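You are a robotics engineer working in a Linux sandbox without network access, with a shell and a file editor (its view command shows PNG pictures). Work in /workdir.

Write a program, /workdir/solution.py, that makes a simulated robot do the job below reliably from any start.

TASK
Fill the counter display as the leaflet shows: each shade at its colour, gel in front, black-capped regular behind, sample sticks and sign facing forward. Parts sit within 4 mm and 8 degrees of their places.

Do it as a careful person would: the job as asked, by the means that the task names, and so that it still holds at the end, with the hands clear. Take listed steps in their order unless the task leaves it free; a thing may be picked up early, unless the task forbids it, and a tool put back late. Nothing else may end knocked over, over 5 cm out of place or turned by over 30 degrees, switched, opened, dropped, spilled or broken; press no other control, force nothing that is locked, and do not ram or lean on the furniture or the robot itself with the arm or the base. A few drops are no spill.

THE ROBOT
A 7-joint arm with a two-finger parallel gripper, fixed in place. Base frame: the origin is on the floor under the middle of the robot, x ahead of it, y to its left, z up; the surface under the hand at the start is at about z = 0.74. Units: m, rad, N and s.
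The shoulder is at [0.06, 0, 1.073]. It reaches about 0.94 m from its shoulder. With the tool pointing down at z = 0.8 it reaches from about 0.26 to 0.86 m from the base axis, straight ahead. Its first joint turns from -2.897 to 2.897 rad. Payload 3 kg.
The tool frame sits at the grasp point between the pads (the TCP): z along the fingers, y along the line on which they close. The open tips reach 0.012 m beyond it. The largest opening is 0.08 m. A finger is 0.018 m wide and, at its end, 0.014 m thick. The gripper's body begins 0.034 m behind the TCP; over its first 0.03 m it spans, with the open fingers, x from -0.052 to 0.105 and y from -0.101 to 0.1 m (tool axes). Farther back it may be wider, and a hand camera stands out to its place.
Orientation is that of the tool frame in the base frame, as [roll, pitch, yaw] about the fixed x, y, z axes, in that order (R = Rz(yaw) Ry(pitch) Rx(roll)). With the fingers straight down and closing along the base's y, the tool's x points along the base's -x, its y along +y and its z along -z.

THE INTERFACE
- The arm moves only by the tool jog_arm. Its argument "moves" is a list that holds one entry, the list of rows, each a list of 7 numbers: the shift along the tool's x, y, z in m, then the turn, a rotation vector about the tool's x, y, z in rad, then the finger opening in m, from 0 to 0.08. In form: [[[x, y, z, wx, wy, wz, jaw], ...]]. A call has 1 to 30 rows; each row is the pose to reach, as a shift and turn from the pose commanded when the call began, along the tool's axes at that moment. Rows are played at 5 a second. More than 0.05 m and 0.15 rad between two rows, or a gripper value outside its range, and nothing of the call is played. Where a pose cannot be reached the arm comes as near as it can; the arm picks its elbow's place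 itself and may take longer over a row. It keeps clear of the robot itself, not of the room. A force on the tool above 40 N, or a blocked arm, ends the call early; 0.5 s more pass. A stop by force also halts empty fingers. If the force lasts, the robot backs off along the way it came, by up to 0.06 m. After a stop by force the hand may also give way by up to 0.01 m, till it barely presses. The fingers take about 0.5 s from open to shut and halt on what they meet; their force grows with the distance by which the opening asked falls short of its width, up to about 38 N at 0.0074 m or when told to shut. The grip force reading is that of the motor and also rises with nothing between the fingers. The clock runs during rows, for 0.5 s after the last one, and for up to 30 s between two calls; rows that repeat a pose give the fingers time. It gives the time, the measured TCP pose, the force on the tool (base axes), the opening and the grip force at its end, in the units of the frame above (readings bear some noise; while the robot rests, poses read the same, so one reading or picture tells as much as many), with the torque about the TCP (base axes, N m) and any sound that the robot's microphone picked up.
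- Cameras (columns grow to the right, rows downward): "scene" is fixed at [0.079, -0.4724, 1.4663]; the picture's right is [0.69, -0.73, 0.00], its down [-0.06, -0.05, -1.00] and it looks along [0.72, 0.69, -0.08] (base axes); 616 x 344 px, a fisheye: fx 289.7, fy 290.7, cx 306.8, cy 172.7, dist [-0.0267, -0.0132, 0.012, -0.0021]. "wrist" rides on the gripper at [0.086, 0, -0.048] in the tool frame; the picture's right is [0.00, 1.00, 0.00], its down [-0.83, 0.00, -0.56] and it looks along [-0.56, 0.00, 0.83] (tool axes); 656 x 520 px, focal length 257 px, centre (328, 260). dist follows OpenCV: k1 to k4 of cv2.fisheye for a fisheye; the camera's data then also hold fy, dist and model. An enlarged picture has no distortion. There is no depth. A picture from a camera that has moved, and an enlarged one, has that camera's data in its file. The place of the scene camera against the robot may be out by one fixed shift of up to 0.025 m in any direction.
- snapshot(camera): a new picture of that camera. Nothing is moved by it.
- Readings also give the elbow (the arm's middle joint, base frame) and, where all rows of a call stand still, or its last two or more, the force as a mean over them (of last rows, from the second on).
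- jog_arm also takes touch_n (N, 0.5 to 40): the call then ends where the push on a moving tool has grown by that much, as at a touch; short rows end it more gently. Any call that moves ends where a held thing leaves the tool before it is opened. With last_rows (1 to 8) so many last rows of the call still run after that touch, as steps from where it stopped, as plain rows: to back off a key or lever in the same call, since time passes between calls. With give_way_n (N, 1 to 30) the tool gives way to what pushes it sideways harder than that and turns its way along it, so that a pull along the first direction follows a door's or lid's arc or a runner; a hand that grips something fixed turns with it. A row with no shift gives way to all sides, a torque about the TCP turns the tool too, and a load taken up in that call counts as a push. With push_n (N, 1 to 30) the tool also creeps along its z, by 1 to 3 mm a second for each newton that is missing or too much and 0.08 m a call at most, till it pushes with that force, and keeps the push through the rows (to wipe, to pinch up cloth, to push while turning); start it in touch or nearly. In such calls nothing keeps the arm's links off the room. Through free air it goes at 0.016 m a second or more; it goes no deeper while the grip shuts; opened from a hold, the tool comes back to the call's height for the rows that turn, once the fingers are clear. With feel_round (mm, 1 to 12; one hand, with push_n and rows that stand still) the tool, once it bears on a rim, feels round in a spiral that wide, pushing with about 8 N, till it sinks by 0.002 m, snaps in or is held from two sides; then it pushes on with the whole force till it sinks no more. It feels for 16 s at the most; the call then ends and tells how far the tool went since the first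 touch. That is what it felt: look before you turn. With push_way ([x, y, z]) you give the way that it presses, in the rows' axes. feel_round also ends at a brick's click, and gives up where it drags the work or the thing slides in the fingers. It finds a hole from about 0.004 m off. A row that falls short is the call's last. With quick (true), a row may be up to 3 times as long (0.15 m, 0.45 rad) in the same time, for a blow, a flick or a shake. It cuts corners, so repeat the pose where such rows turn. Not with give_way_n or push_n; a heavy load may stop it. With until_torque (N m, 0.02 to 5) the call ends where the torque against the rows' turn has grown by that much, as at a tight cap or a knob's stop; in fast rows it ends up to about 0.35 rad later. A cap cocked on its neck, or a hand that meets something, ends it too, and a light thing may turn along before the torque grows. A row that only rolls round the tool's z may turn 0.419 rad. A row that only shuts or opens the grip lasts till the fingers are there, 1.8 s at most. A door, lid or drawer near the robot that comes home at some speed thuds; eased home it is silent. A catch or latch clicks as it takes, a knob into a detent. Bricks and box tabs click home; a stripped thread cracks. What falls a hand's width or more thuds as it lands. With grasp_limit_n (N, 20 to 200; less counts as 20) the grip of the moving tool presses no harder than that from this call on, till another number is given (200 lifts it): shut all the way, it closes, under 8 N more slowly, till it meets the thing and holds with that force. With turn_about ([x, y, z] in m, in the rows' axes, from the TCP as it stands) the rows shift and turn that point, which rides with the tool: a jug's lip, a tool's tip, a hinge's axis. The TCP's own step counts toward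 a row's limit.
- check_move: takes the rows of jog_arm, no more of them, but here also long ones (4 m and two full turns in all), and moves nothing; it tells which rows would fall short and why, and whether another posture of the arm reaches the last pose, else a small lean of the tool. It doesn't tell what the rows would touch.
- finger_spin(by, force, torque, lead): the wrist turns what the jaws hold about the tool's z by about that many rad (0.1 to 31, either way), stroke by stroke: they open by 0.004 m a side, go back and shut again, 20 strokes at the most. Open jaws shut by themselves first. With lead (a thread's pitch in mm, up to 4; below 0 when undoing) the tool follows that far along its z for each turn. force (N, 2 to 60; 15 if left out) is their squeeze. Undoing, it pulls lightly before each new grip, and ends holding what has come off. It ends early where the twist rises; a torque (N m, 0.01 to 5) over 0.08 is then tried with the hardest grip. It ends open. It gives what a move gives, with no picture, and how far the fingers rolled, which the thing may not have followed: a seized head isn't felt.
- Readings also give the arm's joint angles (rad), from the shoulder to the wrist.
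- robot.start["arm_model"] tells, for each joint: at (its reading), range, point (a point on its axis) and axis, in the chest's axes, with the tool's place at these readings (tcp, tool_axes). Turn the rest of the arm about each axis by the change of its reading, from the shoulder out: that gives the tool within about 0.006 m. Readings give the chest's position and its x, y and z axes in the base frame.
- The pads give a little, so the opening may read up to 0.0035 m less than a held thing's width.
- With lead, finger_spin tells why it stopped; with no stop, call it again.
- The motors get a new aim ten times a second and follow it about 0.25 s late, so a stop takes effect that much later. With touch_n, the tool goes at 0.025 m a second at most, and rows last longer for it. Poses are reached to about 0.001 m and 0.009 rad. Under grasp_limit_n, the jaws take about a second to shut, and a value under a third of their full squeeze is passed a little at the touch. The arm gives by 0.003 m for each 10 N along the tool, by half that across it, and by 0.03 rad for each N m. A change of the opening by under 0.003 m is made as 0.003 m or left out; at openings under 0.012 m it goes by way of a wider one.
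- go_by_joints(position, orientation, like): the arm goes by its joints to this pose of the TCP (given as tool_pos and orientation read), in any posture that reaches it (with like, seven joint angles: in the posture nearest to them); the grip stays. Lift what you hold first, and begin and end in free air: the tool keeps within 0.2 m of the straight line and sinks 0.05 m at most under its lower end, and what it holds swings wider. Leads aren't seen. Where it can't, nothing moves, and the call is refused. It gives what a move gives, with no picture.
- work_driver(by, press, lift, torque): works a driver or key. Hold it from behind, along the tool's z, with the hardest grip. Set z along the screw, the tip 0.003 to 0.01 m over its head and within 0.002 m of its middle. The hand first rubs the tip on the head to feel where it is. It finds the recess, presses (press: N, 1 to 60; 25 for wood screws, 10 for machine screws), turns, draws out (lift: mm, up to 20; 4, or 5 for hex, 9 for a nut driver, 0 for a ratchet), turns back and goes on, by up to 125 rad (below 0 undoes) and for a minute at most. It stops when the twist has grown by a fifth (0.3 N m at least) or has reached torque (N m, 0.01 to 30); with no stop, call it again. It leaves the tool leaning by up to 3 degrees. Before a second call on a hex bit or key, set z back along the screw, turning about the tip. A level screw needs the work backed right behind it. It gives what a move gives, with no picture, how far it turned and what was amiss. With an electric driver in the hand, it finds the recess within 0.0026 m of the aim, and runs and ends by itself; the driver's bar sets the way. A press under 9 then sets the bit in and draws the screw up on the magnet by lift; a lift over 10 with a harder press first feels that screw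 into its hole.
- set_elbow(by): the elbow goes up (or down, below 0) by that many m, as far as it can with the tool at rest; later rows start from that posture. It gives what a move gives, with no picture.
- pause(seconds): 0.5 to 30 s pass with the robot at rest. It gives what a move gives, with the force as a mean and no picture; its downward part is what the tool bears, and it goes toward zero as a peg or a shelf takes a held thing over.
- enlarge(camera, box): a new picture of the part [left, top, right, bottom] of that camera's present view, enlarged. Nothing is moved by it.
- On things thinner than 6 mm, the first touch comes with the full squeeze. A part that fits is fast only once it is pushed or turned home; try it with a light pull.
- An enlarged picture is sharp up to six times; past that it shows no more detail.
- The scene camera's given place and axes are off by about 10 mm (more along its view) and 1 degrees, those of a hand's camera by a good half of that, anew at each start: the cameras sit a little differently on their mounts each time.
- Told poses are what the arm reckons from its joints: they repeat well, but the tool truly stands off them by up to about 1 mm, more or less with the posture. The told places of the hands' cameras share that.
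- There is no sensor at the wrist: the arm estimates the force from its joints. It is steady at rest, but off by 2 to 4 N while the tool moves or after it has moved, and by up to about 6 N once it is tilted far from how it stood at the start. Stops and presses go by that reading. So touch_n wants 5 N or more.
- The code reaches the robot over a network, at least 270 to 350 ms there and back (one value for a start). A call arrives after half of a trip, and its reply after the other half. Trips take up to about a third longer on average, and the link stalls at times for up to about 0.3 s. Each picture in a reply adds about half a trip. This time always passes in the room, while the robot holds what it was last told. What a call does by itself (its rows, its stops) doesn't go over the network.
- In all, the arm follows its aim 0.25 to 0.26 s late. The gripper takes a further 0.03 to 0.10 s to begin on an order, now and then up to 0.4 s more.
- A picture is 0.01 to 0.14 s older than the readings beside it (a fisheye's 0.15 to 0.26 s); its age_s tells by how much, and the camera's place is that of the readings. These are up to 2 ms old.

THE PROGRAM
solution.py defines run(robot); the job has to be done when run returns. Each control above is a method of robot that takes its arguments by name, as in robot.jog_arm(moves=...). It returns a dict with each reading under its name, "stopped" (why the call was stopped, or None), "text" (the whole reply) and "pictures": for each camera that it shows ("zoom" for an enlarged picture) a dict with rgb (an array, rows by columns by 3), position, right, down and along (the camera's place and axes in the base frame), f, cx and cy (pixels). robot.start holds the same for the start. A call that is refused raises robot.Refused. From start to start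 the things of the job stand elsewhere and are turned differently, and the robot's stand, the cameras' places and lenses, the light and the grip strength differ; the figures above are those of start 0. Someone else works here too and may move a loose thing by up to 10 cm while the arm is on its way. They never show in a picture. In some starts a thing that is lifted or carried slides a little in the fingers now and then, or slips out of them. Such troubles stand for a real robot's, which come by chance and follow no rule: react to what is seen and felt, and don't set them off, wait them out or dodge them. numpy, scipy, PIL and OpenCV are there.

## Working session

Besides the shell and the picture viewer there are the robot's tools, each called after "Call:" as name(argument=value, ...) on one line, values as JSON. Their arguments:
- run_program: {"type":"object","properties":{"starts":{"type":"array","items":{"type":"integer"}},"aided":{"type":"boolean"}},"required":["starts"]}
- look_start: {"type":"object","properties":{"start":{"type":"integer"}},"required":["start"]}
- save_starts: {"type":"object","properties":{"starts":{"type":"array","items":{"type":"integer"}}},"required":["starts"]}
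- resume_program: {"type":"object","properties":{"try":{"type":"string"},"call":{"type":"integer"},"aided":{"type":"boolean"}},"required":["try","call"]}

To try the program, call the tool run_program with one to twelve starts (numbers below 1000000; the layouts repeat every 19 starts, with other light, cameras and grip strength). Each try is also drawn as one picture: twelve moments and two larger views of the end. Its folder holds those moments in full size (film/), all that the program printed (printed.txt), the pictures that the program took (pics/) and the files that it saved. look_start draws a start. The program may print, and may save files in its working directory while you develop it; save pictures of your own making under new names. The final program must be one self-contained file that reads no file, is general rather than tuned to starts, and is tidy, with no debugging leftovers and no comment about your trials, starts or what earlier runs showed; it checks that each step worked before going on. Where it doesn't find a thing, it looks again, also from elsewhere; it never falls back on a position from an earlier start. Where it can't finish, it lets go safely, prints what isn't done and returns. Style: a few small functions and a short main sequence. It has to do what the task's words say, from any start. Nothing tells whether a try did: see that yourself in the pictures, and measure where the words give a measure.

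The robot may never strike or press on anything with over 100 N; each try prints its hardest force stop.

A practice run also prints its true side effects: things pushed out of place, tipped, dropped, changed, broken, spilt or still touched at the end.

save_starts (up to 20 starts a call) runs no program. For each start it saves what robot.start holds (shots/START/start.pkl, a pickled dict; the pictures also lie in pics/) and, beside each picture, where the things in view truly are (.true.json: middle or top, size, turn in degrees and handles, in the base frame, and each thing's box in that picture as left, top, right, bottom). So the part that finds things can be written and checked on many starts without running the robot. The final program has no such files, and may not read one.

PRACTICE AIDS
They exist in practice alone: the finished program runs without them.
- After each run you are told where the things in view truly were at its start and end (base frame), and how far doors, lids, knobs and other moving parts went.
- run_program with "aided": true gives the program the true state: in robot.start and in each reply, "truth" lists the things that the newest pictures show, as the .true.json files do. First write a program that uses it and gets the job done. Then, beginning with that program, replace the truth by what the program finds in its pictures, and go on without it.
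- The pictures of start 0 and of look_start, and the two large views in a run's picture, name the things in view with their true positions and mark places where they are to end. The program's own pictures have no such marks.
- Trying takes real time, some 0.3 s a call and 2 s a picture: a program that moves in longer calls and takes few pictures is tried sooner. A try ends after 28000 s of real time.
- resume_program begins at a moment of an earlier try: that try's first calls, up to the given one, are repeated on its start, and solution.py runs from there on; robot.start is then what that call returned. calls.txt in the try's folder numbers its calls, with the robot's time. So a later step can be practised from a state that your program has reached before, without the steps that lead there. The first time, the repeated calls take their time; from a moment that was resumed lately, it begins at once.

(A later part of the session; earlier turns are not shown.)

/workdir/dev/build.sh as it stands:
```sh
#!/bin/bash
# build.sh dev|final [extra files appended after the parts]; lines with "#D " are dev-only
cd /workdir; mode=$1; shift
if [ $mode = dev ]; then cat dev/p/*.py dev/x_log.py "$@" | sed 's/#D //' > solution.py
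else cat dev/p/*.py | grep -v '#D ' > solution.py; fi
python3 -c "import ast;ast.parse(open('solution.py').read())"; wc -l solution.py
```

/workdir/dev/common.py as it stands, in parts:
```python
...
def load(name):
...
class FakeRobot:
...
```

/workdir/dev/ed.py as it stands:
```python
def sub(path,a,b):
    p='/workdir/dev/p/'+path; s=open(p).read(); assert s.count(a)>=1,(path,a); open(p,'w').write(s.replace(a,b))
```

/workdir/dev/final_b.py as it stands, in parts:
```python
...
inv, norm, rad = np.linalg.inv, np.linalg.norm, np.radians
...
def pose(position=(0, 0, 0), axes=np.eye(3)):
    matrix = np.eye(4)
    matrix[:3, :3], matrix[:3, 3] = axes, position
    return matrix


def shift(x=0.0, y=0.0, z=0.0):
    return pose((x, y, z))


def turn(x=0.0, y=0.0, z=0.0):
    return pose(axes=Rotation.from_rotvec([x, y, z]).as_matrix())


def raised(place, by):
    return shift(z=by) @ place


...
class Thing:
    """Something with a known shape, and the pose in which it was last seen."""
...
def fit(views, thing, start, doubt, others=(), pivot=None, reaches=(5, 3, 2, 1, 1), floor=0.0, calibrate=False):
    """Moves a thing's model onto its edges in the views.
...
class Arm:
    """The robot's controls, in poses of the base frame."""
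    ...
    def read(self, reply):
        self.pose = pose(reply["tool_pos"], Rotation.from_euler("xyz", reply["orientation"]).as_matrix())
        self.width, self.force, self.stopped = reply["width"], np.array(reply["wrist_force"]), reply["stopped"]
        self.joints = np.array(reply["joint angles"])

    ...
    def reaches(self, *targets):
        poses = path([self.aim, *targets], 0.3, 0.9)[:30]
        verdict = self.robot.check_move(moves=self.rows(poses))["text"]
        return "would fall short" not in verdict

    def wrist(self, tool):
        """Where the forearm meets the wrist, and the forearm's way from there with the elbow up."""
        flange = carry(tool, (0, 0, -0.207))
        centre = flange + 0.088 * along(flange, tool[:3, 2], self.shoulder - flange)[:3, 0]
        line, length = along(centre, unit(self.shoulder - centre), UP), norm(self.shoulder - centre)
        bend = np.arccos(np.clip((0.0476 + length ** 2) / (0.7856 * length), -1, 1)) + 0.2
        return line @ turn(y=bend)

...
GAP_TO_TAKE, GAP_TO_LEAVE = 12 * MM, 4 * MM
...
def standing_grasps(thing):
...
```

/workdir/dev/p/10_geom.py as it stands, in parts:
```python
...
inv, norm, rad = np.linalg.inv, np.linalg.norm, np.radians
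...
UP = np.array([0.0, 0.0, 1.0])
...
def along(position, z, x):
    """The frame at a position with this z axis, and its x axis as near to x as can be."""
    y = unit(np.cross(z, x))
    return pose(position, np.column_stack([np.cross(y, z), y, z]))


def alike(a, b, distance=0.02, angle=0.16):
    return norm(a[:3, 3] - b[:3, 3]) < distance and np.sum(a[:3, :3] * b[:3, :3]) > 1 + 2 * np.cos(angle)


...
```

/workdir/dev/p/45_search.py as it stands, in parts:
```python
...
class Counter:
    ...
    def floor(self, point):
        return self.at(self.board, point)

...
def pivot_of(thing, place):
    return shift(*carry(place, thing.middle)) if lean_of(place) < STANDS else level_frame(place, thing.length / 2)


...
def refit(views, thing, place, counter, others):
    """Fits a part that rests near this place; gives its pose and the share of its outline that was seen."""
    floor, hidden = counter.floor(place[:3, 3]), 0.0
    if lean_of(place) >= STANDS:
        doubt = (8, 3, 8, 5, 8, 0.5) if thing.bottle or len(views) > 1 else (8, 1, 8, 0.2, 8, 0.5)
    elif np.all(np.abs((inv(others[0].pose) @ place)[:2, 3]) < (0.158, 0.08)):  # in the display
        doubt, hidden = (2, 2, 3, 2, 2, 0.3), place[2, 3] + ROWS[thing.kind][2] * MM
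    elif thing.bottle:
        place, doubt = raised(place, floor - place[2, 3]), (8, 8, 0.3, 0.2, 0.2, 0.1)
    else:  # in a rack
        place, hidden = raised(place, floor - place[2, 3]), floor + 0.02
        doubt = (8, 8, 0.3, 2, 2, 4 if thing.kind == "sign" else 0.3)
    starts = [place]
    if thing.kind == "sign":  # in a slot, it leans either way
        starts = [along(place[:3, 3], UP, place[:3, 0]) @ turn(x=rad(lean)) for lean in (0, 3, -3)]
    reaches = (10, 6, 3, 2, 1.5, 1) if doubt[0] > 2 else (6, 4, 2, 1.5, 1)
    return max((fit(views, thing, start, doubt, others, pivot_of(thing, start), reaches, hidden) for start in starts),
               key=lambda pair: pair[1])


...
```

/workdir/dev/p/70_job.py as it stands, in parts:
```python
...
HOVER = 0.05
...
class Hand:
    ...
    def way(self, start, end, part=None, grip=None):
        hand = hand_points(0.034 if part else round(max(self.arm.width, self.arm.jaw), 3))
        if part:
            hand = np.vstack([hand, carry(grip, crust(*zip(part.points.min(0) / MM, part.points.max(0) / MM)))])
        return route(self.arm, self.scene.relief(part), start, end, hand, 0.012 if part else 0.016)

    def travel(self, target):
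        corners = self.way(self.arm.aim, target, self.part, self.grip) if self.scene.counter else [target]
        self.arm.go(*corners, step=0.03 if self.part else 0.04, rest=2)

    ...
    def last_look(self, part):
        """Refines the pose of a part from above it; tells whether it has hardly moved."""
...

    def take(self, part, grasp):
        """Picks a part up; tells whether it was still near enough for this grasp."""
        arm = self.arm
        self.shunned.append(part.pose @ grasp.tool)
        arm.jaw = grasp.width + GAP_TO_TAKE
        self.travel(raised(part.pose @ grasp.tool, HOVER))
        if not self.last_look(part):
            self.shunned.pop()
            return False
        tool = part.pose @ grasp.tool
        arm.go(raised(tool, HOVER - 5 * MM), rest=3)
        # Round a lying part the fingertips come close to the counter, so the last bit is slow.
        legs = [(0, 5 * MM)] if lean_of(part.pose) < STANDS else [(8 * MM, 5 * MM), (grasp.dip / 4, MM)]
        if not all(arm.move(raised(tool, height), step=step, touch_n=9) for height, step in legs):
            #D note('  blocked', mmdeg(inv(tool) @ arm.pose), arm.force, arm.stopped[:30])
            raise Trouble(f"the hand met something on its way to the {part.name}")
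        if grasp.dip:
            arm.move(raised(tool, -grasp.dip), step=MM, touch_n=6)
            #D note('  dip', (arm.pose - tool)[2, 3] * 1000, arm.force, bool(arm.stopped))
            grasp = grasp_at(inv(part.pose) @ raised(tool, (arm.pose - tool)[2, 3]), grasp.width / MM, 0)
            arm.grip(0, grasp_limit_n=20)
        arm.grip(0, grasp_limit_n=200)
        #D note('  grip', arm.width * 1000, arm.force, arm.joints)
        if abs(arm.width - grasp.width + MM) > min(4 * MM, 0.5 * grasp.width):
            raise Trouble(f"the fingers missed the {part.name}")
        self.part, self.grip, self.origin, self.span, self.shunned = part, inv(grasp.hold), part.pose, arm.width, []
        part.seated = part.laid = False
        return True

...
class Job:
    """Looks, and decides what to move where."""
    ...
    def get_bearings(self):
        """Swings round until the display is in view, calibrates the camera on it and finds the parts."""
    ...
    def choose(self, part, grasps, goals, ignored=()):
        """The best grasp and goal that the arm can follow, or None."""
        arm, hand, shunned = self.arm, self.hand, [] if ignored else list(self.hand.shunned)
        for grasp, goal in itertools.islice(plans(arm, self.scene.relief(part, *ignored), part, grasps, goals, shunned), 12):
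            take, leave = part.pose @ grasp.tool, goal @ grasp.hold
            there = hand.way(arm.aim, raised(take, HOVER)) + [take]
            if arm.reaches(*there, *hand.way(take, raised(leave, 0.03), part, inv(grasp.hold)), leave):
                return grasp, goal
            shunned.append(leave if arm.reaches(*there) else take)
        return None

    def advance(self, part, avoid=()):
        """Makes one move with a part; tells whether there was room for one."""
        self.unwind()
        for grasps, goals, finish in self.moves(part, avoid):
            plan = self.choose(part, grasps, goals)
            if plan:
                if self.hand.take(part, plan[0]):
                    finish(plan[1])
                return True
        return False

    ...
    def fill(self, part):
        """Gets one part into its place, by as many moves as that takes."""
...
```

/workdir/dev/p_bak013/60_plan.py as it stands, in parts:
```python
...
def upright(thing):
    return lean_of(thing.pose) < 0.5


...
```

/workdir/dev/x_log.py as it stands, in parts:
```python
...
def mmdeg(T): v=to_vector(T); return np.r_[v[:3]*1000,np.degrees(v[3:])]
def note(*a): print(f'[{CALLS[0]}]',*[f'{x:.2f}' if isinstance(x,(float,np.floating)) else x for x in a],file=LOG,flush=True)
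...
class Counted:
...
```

View /workdir/dev/m.png

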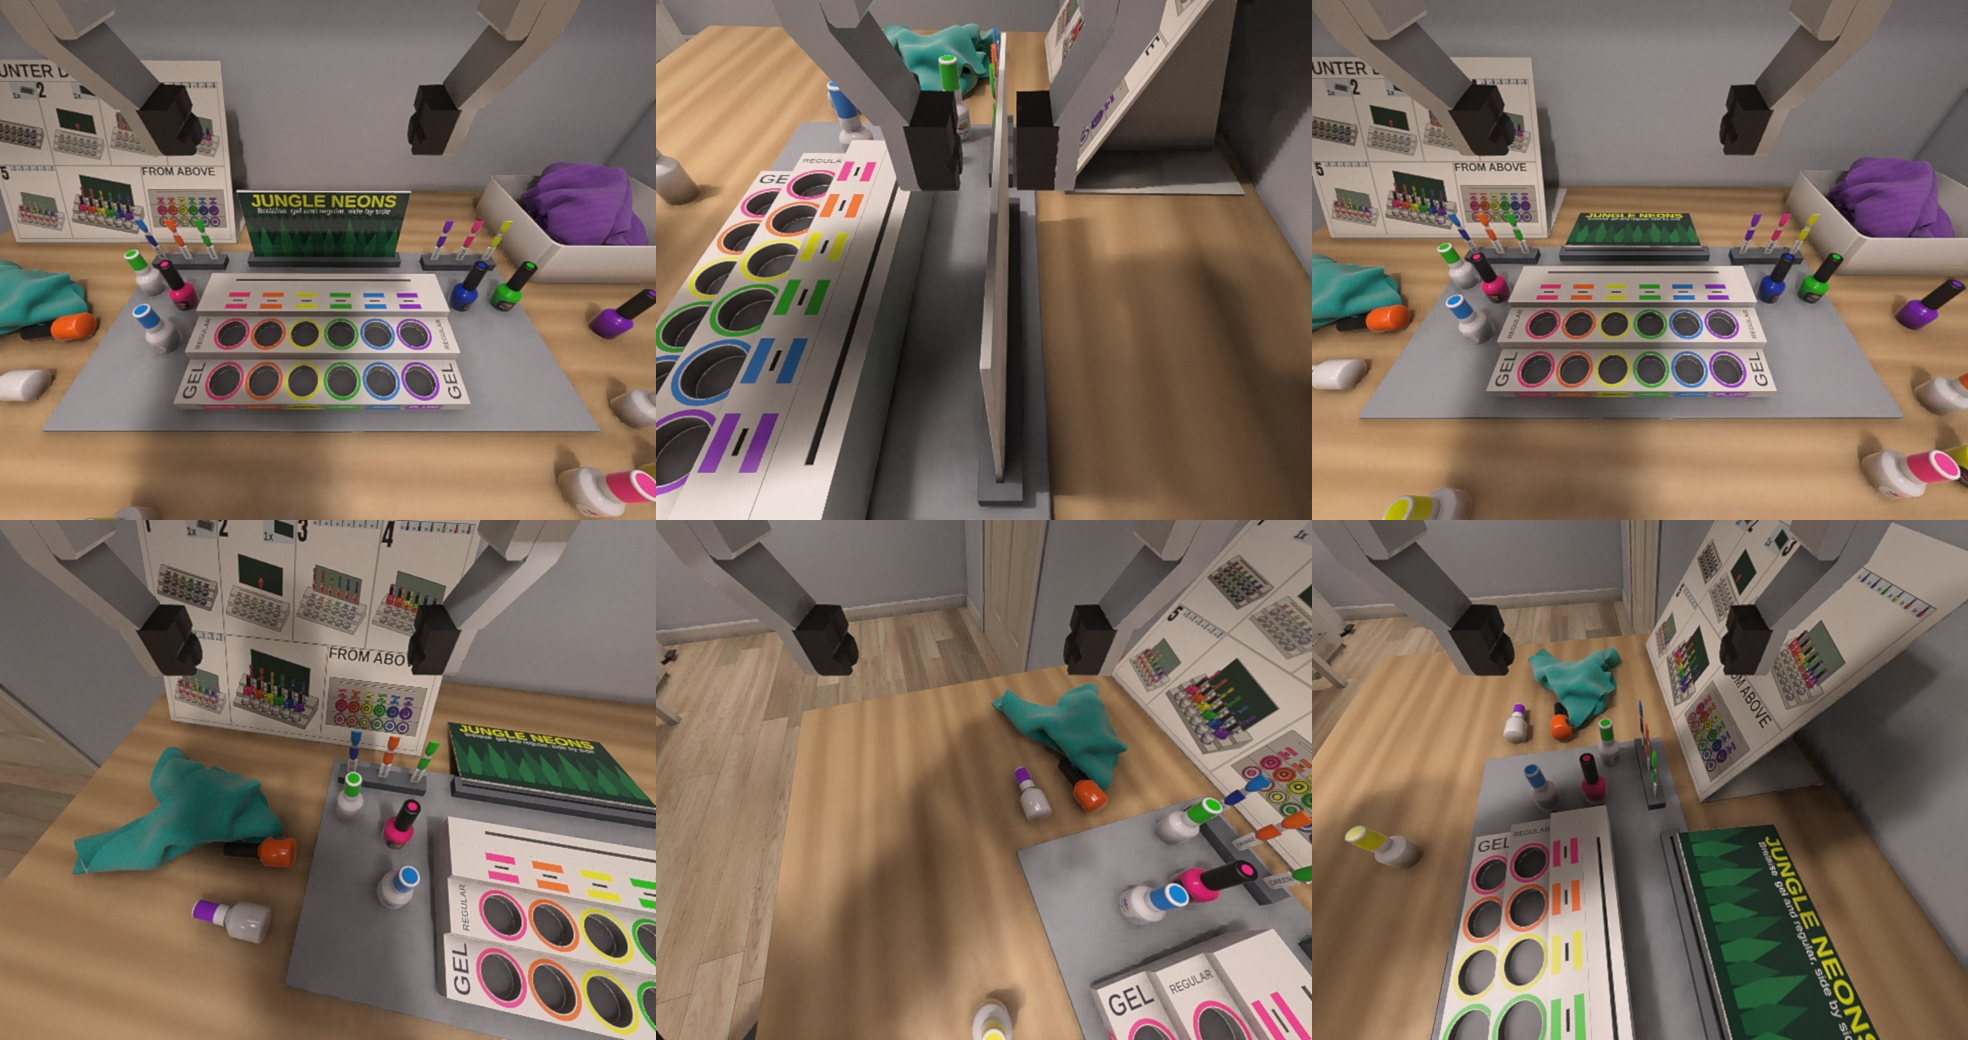

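```bash
cd /workdir; cat > solution.py <<'E'
def run(robot):
    print(robot.start['text'])
    print({k:v for k,v in robot.start.items() if k not in('text','pictures','truth','arm_model')})
E
```

```text
(no output)
```

Call:
resume_program(try="031_start269", call=26, aided=true)

```text
start 269: the program ran to its end; ended at 83 s after 0 calls; force stops 0; side effects: cd sign is still touched; picture: runs/032_start269/film.png
truly, at the start (base frame, m): stepped counter display middle [0.541, 0.413, 0.774], turned -45.0 degrees; pink gel tester middle [0.608, 0.136, 0.779], turned -62.0 degrees; pink regular tester middle [0.442, 0.605, 0.79], turned -45.0 degrees; pink sample stick middle [0.803, 0.353, 0.798], turned -45.0 degrees; orange gel tester middle [0.729, 0.11, 0.779], turned 3.0 degrees; orange regular tester middle [0.296, 0.682, 0.754], turned 9.0 degrees; orange sample stick middle [0.48, 0.675, 0.798], turned -45.0 degrees; yellow gel tester middle [0.305, 0.403, 0.779], turned -94.0 degrees; yellow regular tester middle [0.67, 0.081, 0.782], turned -96.0 degrees; yellow sample stick middle [0.833, 0.322, 0.798], turned -45.0 degrees; green gel tester middle [0.418, 0.667, 0.787], turned 84.0 degrees; green regular tester middle [0.776, 0.27, 0.79], turned -62.0 degrees; green sample stick middle [0.511, 0.645, 0.798], turned -45.0 degrees; blue gel tester middle [0.396, 0.559, 0.787], turned -62.0 degrees; blue regular tester middle [0.732, 0.315, 0.79], turned -28.0 degrees; blue sample stick middle [0.45, 0.706, 0.798], turned -45.0 degrees
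truly, at the end (base frame, m): stepped counter display middle [0.541, 0.413, 0.774], turned -45.0 degrees; pink gel tester middle [0.608, 0.136, 0.779], turned -62.0 degrees; pink regular tester middle [0.442, 0.605, 0.79], turned -45.0 degrees; pink sample stick middle [0.803, 0.353, 0.798], turned -45.0 degrees; orange gel tester middle [0.729, 0.11, 0.779], turned 3.0 degrees; orange regular tester middle [0.296, 0.682, 0.754], turned 9.0 degrees; orange sample stick middle [0.48, 0.675, 0.798], turned -45.0 degrees; yellow gel tester middle [0.305, 0.403, 0.779], turned -94.0 degrees; yellow regular tester middle [0.67, 0.081, 0.782], turned -96.0 degrees; green gel tester middle [0.418, 0.667, 0.787], turned 84.0 degrees; green regular tester middle [0.776, 0.27, 0.79], turned -62.0 degrees; green sample stick middle [0.511, 0.645, 0.798], turned -45.0 degrees; blue gel tester middle [0.396, 0.559, 0.787], turned -62.0 degrees; blue regular tester middle [0.732, 0.315, 0.79], turned -28.0 degrees; blue sample stick middle [0.45, 0.706, 0.798], turned -45.0 degrees; purple gel tester middle [0.241, 0.635, 0.755], turned -131.0 degrees
time_s: 82.4
tool_pos: [0.7053, 0.4655, 0.9212]
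orientation: [3.101, 0.014, -0.77]
wrist_force: [1.3, -0.7, 1.0]
ft_torque: [-0.01, 0.16, 0.07]
width: 0.0031
gripper_force: 34.8
joint angles: [0.599, 1.264, 0.099, 0.414, -0.089, 1.51, -1.735]
elbow: [0.3249, 0.191, 1.09]
out of reach, approached as far as the arm can: row 3 (row 3: the arm is stretched; short by 0.024 m and 0.0 rad)
joints allow a turn about the tool's z of: [3.84, -1.92]
chest position: [-0.0002, -0.0002, 1.0729]
chest axes: [[1.0, 0.0, 0.0], [0.0, 1.0, 0.0], [0.0, 0.0, 1.0]]
{'stopped': None, 'time_s': 82.4, 'tool_pos': [0.7053, 0.4655, 0.9212], 'orientation': [3.101, 0.014, -0.77], 'wrist_force': [1.3, -0.7, 1.0], 'ft_torque': [-0.01, 0.16, 0.07], 'width': 0.0031, 'gripper_force': 34.8, 'joint angles': [0.599, 1.264, 0.099, 0.414, -0.089, 1.51, -1.735], 'elbow': [0.3249, 0.191, 1.09], 'out of reach, approached as far as the arm can': 'row 3 (row 3: the arm is stretched; short by 0.024 m and 0.0 rad)', "joints allow a turn about the tool's z of": [3.84, -1.92], 'chest position': [-0.0002, -0.0002, 1.0729], 'chest axes': [[1.0, 0.0, 0.0], [0.0, 1.0, 0.0], [0.0, 0.0, 1.0]]}
```

Call:
resume_program(try="031_start269", call=28, aided=true)

```text
start 269: the program ran to its end; ended at 85 s after 0 calls; force stops 0; side effects: cd sign is still touched; picture: runs/033_start269/film.png
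truly, at the start (base frame, m): stepped counter display middle [0.541, 0.413, 0.774], turned -45.0 degrees; pink gel tester middle [0.608, 0.136, 0.779], turned -62.0 degrees; pink regular tester middle [0.442, 0.605, 0.79], turned -45.0 degrees; pink sample stick middle [0.803, 0.353, 0.798], turned -45.0 degrees; orange gel tester middle [0.729, 0.11, 0.779], turned 3.0 degrees; orange regular tester middle [0.296, 0.682, 0.754], turned 9.0 degrees; orange sample stick middle [0.48, 0.675, 0.798], turned -45.0 degrees; yellow gel tester middle [0.305, 0.403, 0.779], turned -94.0 degrees; yellow regular tester middle [0.67, 0.081, 0.782], turned -96.0 degrees; yellow sample stick middle [0.833, 0.322, 0.798], turned -45.0 degrees; green gel tester middle [0.418, 0.667, 0.787], turned 84.0 degrees; green regular tester middle [0.776, 0.27, 0.79], turned -62.0 degrees; green sample stick middle [0.511, 0.645, 0.798], turned -45.0 degrees; blue gel tester middle [0.396, 0.559, 0.787], turned -62.0 degrees; blue regular tester middle [0.732, 0.315, 0.79], turned -28.0 degrees; blue sample stick middle [0.45, 0.706, 0.798], turned -45.0 degrees
truly, at the end (base frame, m): stepped counter display middle [0.541, 0.413, 0.774], turned -45.0 degrees; pink gel tester middle [0.608, 0.136, 0.779], turned -62.0 degrees; pink regular tester middle [0.442, 0.605, 0.79], turned -45.0 degrees; pink sample stick middle [0.803, 0.353, 0.798], turned -45.0 degrees; orange gel tester middle [0.729, 0.11, 0.779], turned 3.0 degrees; orange regular tester middle [0.296, 0.682, 0.754], turned 9.0 degrees; orange sample stick middle [0.48, 0.675, 0.798], turned -45.0 degrees; yellow gel tester middle [0.305, 0.403, 0.779], turned -94.0 degrees; yellow regular tester middle [0.67, 0.081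, 0.782], turned -96.0 degrees; green gel tester middle [0.418, 0.667, 0.787], turned 84.0 degrees; green regular tester middle [0.776, 0.27, 0.79], turned -62.0 degrees; green sample stick middle [0.511, 0.645, 0.798], turned -45.0 degrees; blue gel tester middle [0.396, 0.559, 0.787], turned -62.0 degrees; blue regular tester middle [0.732, 0.315, 0.79], turned -28.0 degrees; blue sample stick middle [0.45, 0.706, 0.798], turned -45.0 degrees; purple gel tester middle [0.241, 0.635, 0.755], turned -131.0 degrees
time_s: 85.2
tool_pos: [0.7032, 0.4643, 0.9445]
orientation: [3.101, 0.014, -0.77]
wrist_force: [1.1, -1.4, -0.1]
ft_torque: [0.21, 0.09, 0.04]
width: 0.0031
gripper_force: 34.8
joint angles: [0.604, 1.243, 0.086, 0.393, -0.073, 1.55, -1.737]
elbow: [0.3239, 0.191, 1.097]
out of reach, approached as far as the arm can: row 2 (row 2: the arm is stretched; short by 0.024 m and 0.0 rad)
joints allow a turn about the tool's z of: [3.84, -1.92]
chest position: [-0.0001, -0.0002, 1.0729]
chest axes: [[1.0, 0.0, 0.0], [0.0, 1.0, 0.0], [0.0, 0.0, 1.0]]
{'stopped': None, 'time_s': 85.2, 'tool_pos': [0.7032, 0.4643, 0.9445], 'orientation': [3.101, 0.014, -0.77], 'wrist_force': [1.1, -1.4, -0.1], 'ft_torque': [0.21, 0.09, 0.04], 'width': 0.0031, 'gripper_force': 34.8, 'joint angles': [0.604, 1.243, 0.086, 0.393, -0.073, 1.55, -1.737], 'elbow': [0.3239, 0.191, 1.097], 'out of reach, approached as far as the arm can': 'row 2 (row 2: the arm is stretched; short by 0.024 m and 0.0 rad)', "joints allow a turn about the tool's z of": [3.84, -1.92], 'chest position': [-0.0001, -0.0002, 1.0729], 'chest axes': [[1.0, 0.0, 0.0], [0.0, 1.0, 0.0], [0.0, 0.0, 1.0]]}
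```

Call:
resume_program(try="031_start269", call=25, aided=true)

```text
start 269: the program ran to its end; ended at 81 s after 0 calls; force stops 0; side effects: cd sign is still touched; picture: runs/034_start269/film.png
truly, at the start (base frame, m): stepped counter display middle [0.541, 0.413, 0.774], turned -45.0 degrees; pink gel tester middle [0.608, 0.136, 0.779], turned -62.0 degrees; pink regular tester middle [0.442, 0.605, 0.79], turned -45.0 degrees; pink sample stick middle [0.803, 0.353, 0.798], turned -45.0 degrees; orange gel tester middle [0.729, 0.11, 0.779], turned 3.0 degrees; orange regular tester middle [0.296, 0.682, 0.754], turned 9.0 degrees; orange sample stick middle [0.48, 0.675, 0.798], turned -45.0 degrees; yellow gel tester middle [0.305, 0.403, 0.779], turned -94.0 degrees; yellow regular tester middle [0.67, 0.081, 0.782], turned -96.0 degrees; yellow sample stick middle [0.833, 0.322, 0.798], turned -45.0 degrees; green gel tester middle [0.418, 0.667, 0.787], turned 84.0 degrees; green regular tester middle [0.776, 0.27, 0.79], turned -62.0 degrees; green sample stick middle [0.511, 0.645, 0.798], turned -45.0 degrees; blue gel tester middle [0.396, 0.559, 0.787], turned -62.0 degrees; blue regular tester middle [0.732, 0.315, 0.79], turned -28.0 degrees; blue sample stick middle [0.45, 0.706, 0.798], turned -45.0 degrees
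truly, at the end (base frame, m): stepped counter display middle [0.541, 0.413, 0.774], turned -45.0 degrees; pink gel tester middle [0.608, 0.136, 0.779], turned -62.0 degrees; pink regular tester middle [0.442, 0.605, 0.79], turned -45.0 degrees; orange regular tester middle [0.296, 0.682, 0.754], turned 9.0 degrees; orange sample stick middle [0.48, 0.675, 0.798], turned -45.0 degrees; yellow gel tester middle [0.305, 0.403, 0.779], turned -94.0 degrees; green gel tester middle [0.418, 0.667, 0.787], turned 84.0 degrees; green sample stick middle [0.511, 0.645, 0.798], turned -45.0 degrees; blue gel tester middle [0.396, 0.559, 0.787], turned -62.0 degrees; blue regular tester middle [0.732, 0.315, 0.79], turned -28.0 degrees; blue sample stick middle [0.45, 0.706, 0.798], turned -45.0 degrees; purple gel tester middle [0.241, 0.635, 0.755], turned -131.0 degrees; purple sample stick middle [0.772, 0.383, 0.798], turned -45.0 degrees; green header sign middle [0.65, 0.522, 0.818], turned -45.0 degrees; tester parts board middle [0.569, 0.442, 0.752], turned -45.0 degrees
time_s: 80.9
tool_pos: [0.7076, 0.4667, 0.873]
orientation: [3.103, 0.014, -0.779]
wrist_force: [0.7, -0.4, 0.4]
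mean force: [0.6, -0.27, 0.51]
ft_torque: [0.07, 0.01, -0.23]
width: 0.0031
gripper_force: 35.0
joint angles: [0.585, 1.257, 0.117, 0.552, -0.105, 1.377, -1.717]
elbow: [0.3259, 0.1879, 1.0931]
joints allow a turn about the tool's z of: [3.84, -1.92]
chest position: [-0.0001, -0.0002, 1.0729]
chest axes: [[1.0, 0.0, 0.0], [0.0, 1.0, 0.0], [0.0, 0.0, 1.0]]
{'stopped': None, 'time_s': 80.9, 'tool_pos': [0.7076, 0.4667, 0.873], 'orientation': [3.103, 0.014, -0.779], 'wrist_force': [0.7, -0.4, 0.4], 'mean force': [0.6, -0.27, 0.51], 'ft_torque': [0.07, 0.01, -0.23], 'width': 0.0031, 'gripper_force': 35.0, 'joint angles': [0.585, 1.257, 0.117, 0.552, -0.105, 1.377, -1.717], 'elbow': [0.3259, 0.1879, 1.0931], "joints allow a turn about the tool's z of": [3.84, -1.92], 'chest position': [-0.0001, -0.0002, 1.0729], 'chest axes': [[1.0, 0.0, 0.0], [0.0, 1.0, 0.0], [0.0, 0.0, 1.0]]}
```

```bash
cd /workdir; cp dev/final_b.py solution.py; ls runs | tail -4
```

```text
031_start283
032_start269
033_start269
034_start269
```

```bash
cd /workdir/dev; cat > t61.py <<'E'
exec(open('/workdir/dev/common.py').read())
def true_stretch(q4):
    a=np.array([0.0825,0.316]); b=np.array([-0.0825,0.384]); c,s=np.cos(q4),np.sin(q4)
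    return norm(a+np.array([c*b[0]+s*b[1],-s*b[0]+c*b[1]]))
arm=Arm(FakeRobot(0)); print('shoulder',arm.shoulder)
for p,o,q in (([0.7076,0.4667,0.873],[3.103,0.014,-0.779],0.552),([0.7053,0.4655,0.9212],[3.101,0.014,-0.77],0.414),([0.7032,0.4643,0.9445],[3.101,0.014,-0.77],0.393)):
    T=pose(p,Rotation.from_euler('xyz',o).as_matrix())
    print(norm(arm.wrist(T)[:3,3]-arm.shoulder), true_stretch(q))
for f in sorted(glob.glob('/workdir/shots/*/start.pkl'),key=lambda f:int(f.split('/')[-2])):
    s=int(f.split('/')[-2]); st=pickle.load(open(f,'rb'))
    print(s,np.add(st['chest position'],st['arm_model']['point'][0]).round(4),end=' ')
    print()
    if s>5: break
sg=Thing('sign')
for D in ((0.541,0.413,-45),(0.611,0.343,-45),(0.24,0.624,0),(0.625,-0.09,-90),(0.625,-0.14,-90),(0.624,-0.186,-91),(0.378,-0.505,-135)):
    F=shift(D[0],D[1],0.74)@turn(z=rad(D[2])); print(D)
    for lean in (2.2,0,-2.2):
        P=F@shift(0,0.150,0.008)@turn(x=rad(lean))
        print('  lean',lean,*['%d/%d'%tuple(round(1000*norm(arm.wrist(raised(P@g.tool,h))[:3,3]-arm.shoulder)) for h in (0,0.1)) for g in standing_grasps(sg)])
E
python t61.py; grep -h "sign .* take" ../runs/02[289]_*/log.txt | cut -c1-120
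```

```text
shoulder [0.06 0.   1.07]
0.7189142956152852 0.7187101698774849
0.7191089012089438 0.7191037494948411
0.7189993694675069 0.7188659969699126
0 [0.06 0.   1.07] 
1 [0.06 0.   1.07] 
2 [0.06 0.   1.07] 
3 [0.06 0.   1.07] 
4 [0.06 0.   1.07] 
5 [0.06 0.   1.07] 
6 [ 0.06 -0.    1.07] 
(0.541, 0.413, -45)
  lean 2.2 682/690 684/692 688/695 682/689 691/699 698/706 706/713 687/694
  lean 0 695/703 697/705 700/707 694/702 704/712 710/719 718/725 699/707
  lean -2.2 708/716 710/718 713/720 707/715 717/725 723/731 731/738 712/720
(0.611, 0.343, -45)
  lean 2.2 685/693 683/690 682/688 689/697 713/721 724/732 736/743 704/711
  lean 0 698/706 695/703 694/701 702/710 725/733 736/744 748/755 716/723
  lean -2.2 711/719 708/716 707/713 715/723 738/746 748/757 760/768 729/736
(0.24, 0.624, 0)
  lean 2.2 681/688 677/684 675/681 686/694 715/723 727/735 741/748 705/711
  lean 0 693/701 689/697 687/693 699/707 727/735 739/747 753/760 717/724
  lean -2.2 706/715 702/710 699/706 712/720 739/747 751/760 764/772 729/736
(0.625, -0.09, -90)
  lean 2.2 615/623 615/623 617/624 616/625 634/642 643/651 654/661 627/634
  lean 0 627/637 628/636 629/637 629/638 646/655 655/664 666/674 639/647
  lean -2.2 640/650 640/649 642/650 642/651 659/668 667/677 678/686 651/660
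(0.625, -0.14, -90)
  lean 2.2 617/626 615/623 615/622 622/630 647/655 658/667 671/679 637/645
  lean 0 630/639 628/636 627/634 634/643 659/668 670/679 683/691 649/657
  lean -2.2 643/652 641/649 640/647 647/656 671/680 682/692 695/703 662/670
(0.624, -0.186, -91)
  lean 2.2 624/633 620/628 618/624 630/638 660/668 673/681 688/695 649/656
  lean 0 637/646 632/641 630/637 642/651 672/681 685/694 699/707 661/669
  lean -2.2 649/659 645/654 642/650 655/664 684/693 697/706 711/719 673/681
(0.378, -0.505, -135)
  lean 2.2 634/642 632/640 632/639 637/646 661/669 671/680 684/692 652/659
  lean 0 646/655 644/653 644/651 650/659 673/681 684/692 696/704 664/672
  lean -2.2 659/668 657/666 657/664 663/672 685/694 696/705 708/716 676/684
[20] sign 0.73 take (-75 152 134 h-90 t1>5) leave (-75 68 170 h-90 t0>-47)
[20] sign 0.55 take (-75 153 134 h-90 t0>5) leave (-75 67 170 h-90 t0>7)
[19] sign 0.57 take (-75 153 134 h-90 t0>-5) leave (-75 68 170 h-90 t0>-47)
[18] sign 0.90 take (-75 153 134 h-90 t0>7) leave (-75 68 170 h-90 t0>-53)
[18] sign 0.88 take (75 152 134 h90 t1>-1) leave (75 68 170 h90 t0>80)
[19] sign 0.49 take (-75 153 134 h-90 t0>-16) leave (-75 68 170 h-90 t0>14)
[18] sign 0.92 take (75 152 134 h90 t1>1) leave (75 68 170 h90 t0>-29)
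[19] sign 0.52 take (-75 153 134 h-90 t0>-5) leave (-75 68 170 h-90 t0>51)
```

```bash
cd /workdir; python - <<'E'
from PIL import Image
import numpy as np,glob,cv2,json
d='runs/031_start276/pics/'
fs=sorted(glob.glob(d+'*zoom.png'),key=lambda p:int(p.split('/')[-1].split('_')[0]))
# zoom pictures with much green in the middle, after the sticks
sel=[]
for f in fs:
    n=int(f.split('/')[-1].split('_')[0]); a=np.array(Image.open(f).convert('RGB'))
    j=json.load(open(f[:-4]+'.json'))
    sel.append((n,a,j))
print([n for n,_,_ in sel])
ims=[]
for n,a,j in sel:
    if 235<n<520:
        b=cv2.resize(a[::-1,::-1],(328,260),interpolation=cv2.INTER_AREA); cv2.putText(b,str(n),(5,20),0,.7,(255,0,0),2); ims.append(b)
ims=ims[:24]
while len(ims)%6: ims.append(ims[0]*0)
Image.fromarray(np.vstack([np.hstack(ims[i:i+6]) for i in range(0,len(ims),6)])).save('dev/m.png')
E
```

```text
[29, 37, 52, 56, 66, 73, 77, 85, 92, 95, 104, 111, 114, 123, 130, 133, 141, 148, 151, 159, 171, 178, 181, 189, 195, 199, 206, 213, 216, 224, 231, 235, 271, 287, 293, 302, 337, 345, 352, 388, 425, 440, 447, 455, 462, 468, 471, 479, 485, 488, 495, 501, 505, 512, 518, 521, 529, 537, 544, 550, 553, 560, 567, 571, 578, 584, 587, 595, 601, 604, 611, 617]
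```

View /workdir/dev/m.png

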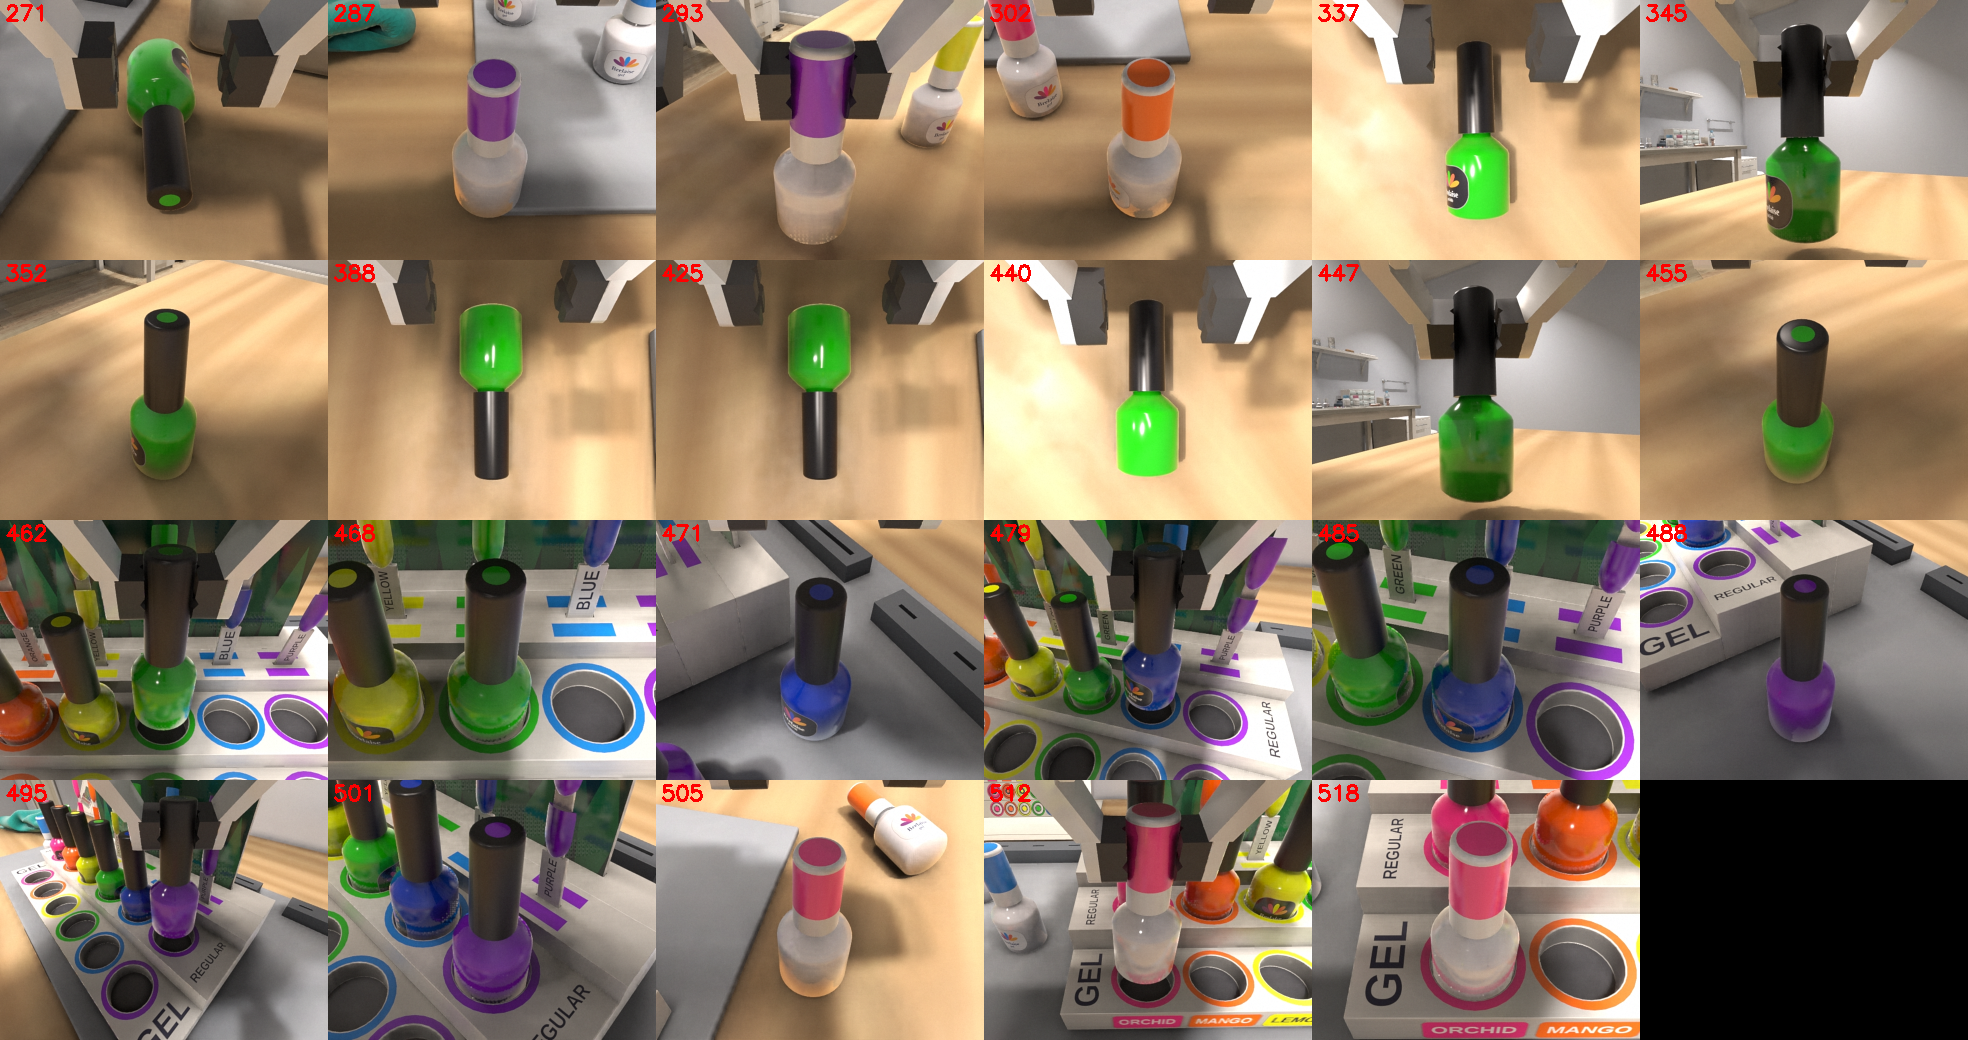

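```bash
cd /workdir/dev; cp -r p p_bak031; cat > /tmp/e.py <<'E'
exec(open('/workdir/dev/ed.py').read())
sub('10_geom.py','''def alike(a, b,''','''def upright(matrix):
    return along(matrix[:3, 3], UP, matrix[:3, 0])


def alike(a, b,''')
sub('45_search.py','''    floor, hidden = counter.floor(place[:3, 3]), 0.0
''','''    floor, hidden, racked = counter.floor(place[:3, 3]), 0.0, False
''')
sub('45_search.py','''    else:  # in a rack
        place, hidden = raised(place, floor - place[2, 3]), floor + 0.02
''','''    else:
        place, hidden, racked = raised(place, floor - place[2, 3]), floor + 0.02, True
''')
sub('45_search.py','''        starts = [along(place[:3, 3], UP, place[:3, 0]) @ turn(x=rad(lean)) for lean in (0, 3, -3)]
''','''        starts = [upright(place) @ turn(x=rad(lean)) for lean in (0, 3, -3)]
''')
sub('45_search.py','''    return max((fit(views, thing, start, doubt, others, pivot_of(thing, start), reaches, hidden) for start in starts),
               key=lambda pair: pair[1])
''','''    place, share = max((fit(views, thing, start, doubt, others, pivot_of(thing, start), reaches, hidden) for start in starts),
                       key=lambda pair: pair[1])
    #D if racked and thing.kind == "sign": note('  racked sign', share, mmdeg(inv(counter.frame) @ place))
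    # The fingers stand the racked sign upright; a hand that leant back with it could be out of reach.
    return upright(place) if racked and thing.kind == "sign" else place, share
''')
sub('70_job.py','''    def take(self, part, grasp):
        """Picks a part up; tells whether it was still near enough for this grasp."""
        arm = self.arm
        self.shunned.append(part.pose @ grasp.tool)
        arm.jaw = grasp.width + GAP_TO_TAKE
        self.travel(raised(part.pose @ grasp.tool, HOVER))
        if not self.last_look(part):
''','''    def ways(self, part, grasp, goal):
        """The poses on the way to a grasp, and those from there to the goal."""
        take, leave = part.pose @ grasp.tool, goal @ grasp.hold
        return (self.way(self.arm.aim, raised(take, HOVER)) + [take],
                self.way(take, raised(leave, 0.03), part, inv(grasp.hold)) + [leave])

    def take(self, part, grasp, goal):
        """Picks a part up; tells whether, seen from close by, it still suited this grasp."""
        arm = self.arm
        self.shunned.append(part.pose @ grasp.tool)
        arm.jaw = grasp.width + GAP_TO_TAKE * (2 if part.kind == "sign" else 1)
        self.travel(raised(part.pose @ grasp.tool, HOVER))
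        if not (self.last_look(part) and arm.reaches(*itertools.chain(*self.ways(part, grasp, goal)))):
''')
sub('70_job.py','''            take, leave = part.pose @ grasp.tool, goal @ grasp.hold
            there = hand.way(arm.aim, raised(take, HOVER)) + [take]
            if arm.reaches(*there, *hand.way(take, raised(leave, 0.03), part, inv(grasp.hold)), leave):
                return grasp, goal
            shunned.append(leave if arm.reaches(*there) else take)
''','''            there, onward = hand.ways(part, grasp, goal)
            if arm.reaches(*there, *onward):
                return grasp, goal
            shunned.append((onward if arm.reaches(*there) else there)[-1])
''')
sub('70_job.py','''                if self.hand.take(part, plan[0]):
''','''                if self.hand.take(part, *plan):
''')
E
python /tmp/e.py; cat > x_first.py <<'E'

def run(robot):
    job=Job(Counted(robot)); sc=job.scene
    if not job.get_bearings(): return
    for part in sc.parts[:3]+[sc.sign]:
        job.fill(part); note('RESULT',part.name,part.seated)
E
./build.sh dev dev/x_first.py; awk 'length>130' p/*.py | grep -v '#D'; python -c "
for s in (269,248,242,282,258,254): print(s,s%19,end='; ')"
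```

```text
1501 solution.py
269 3; 248 1; 242 14; 282 16; 258 11; 254 7; 
```

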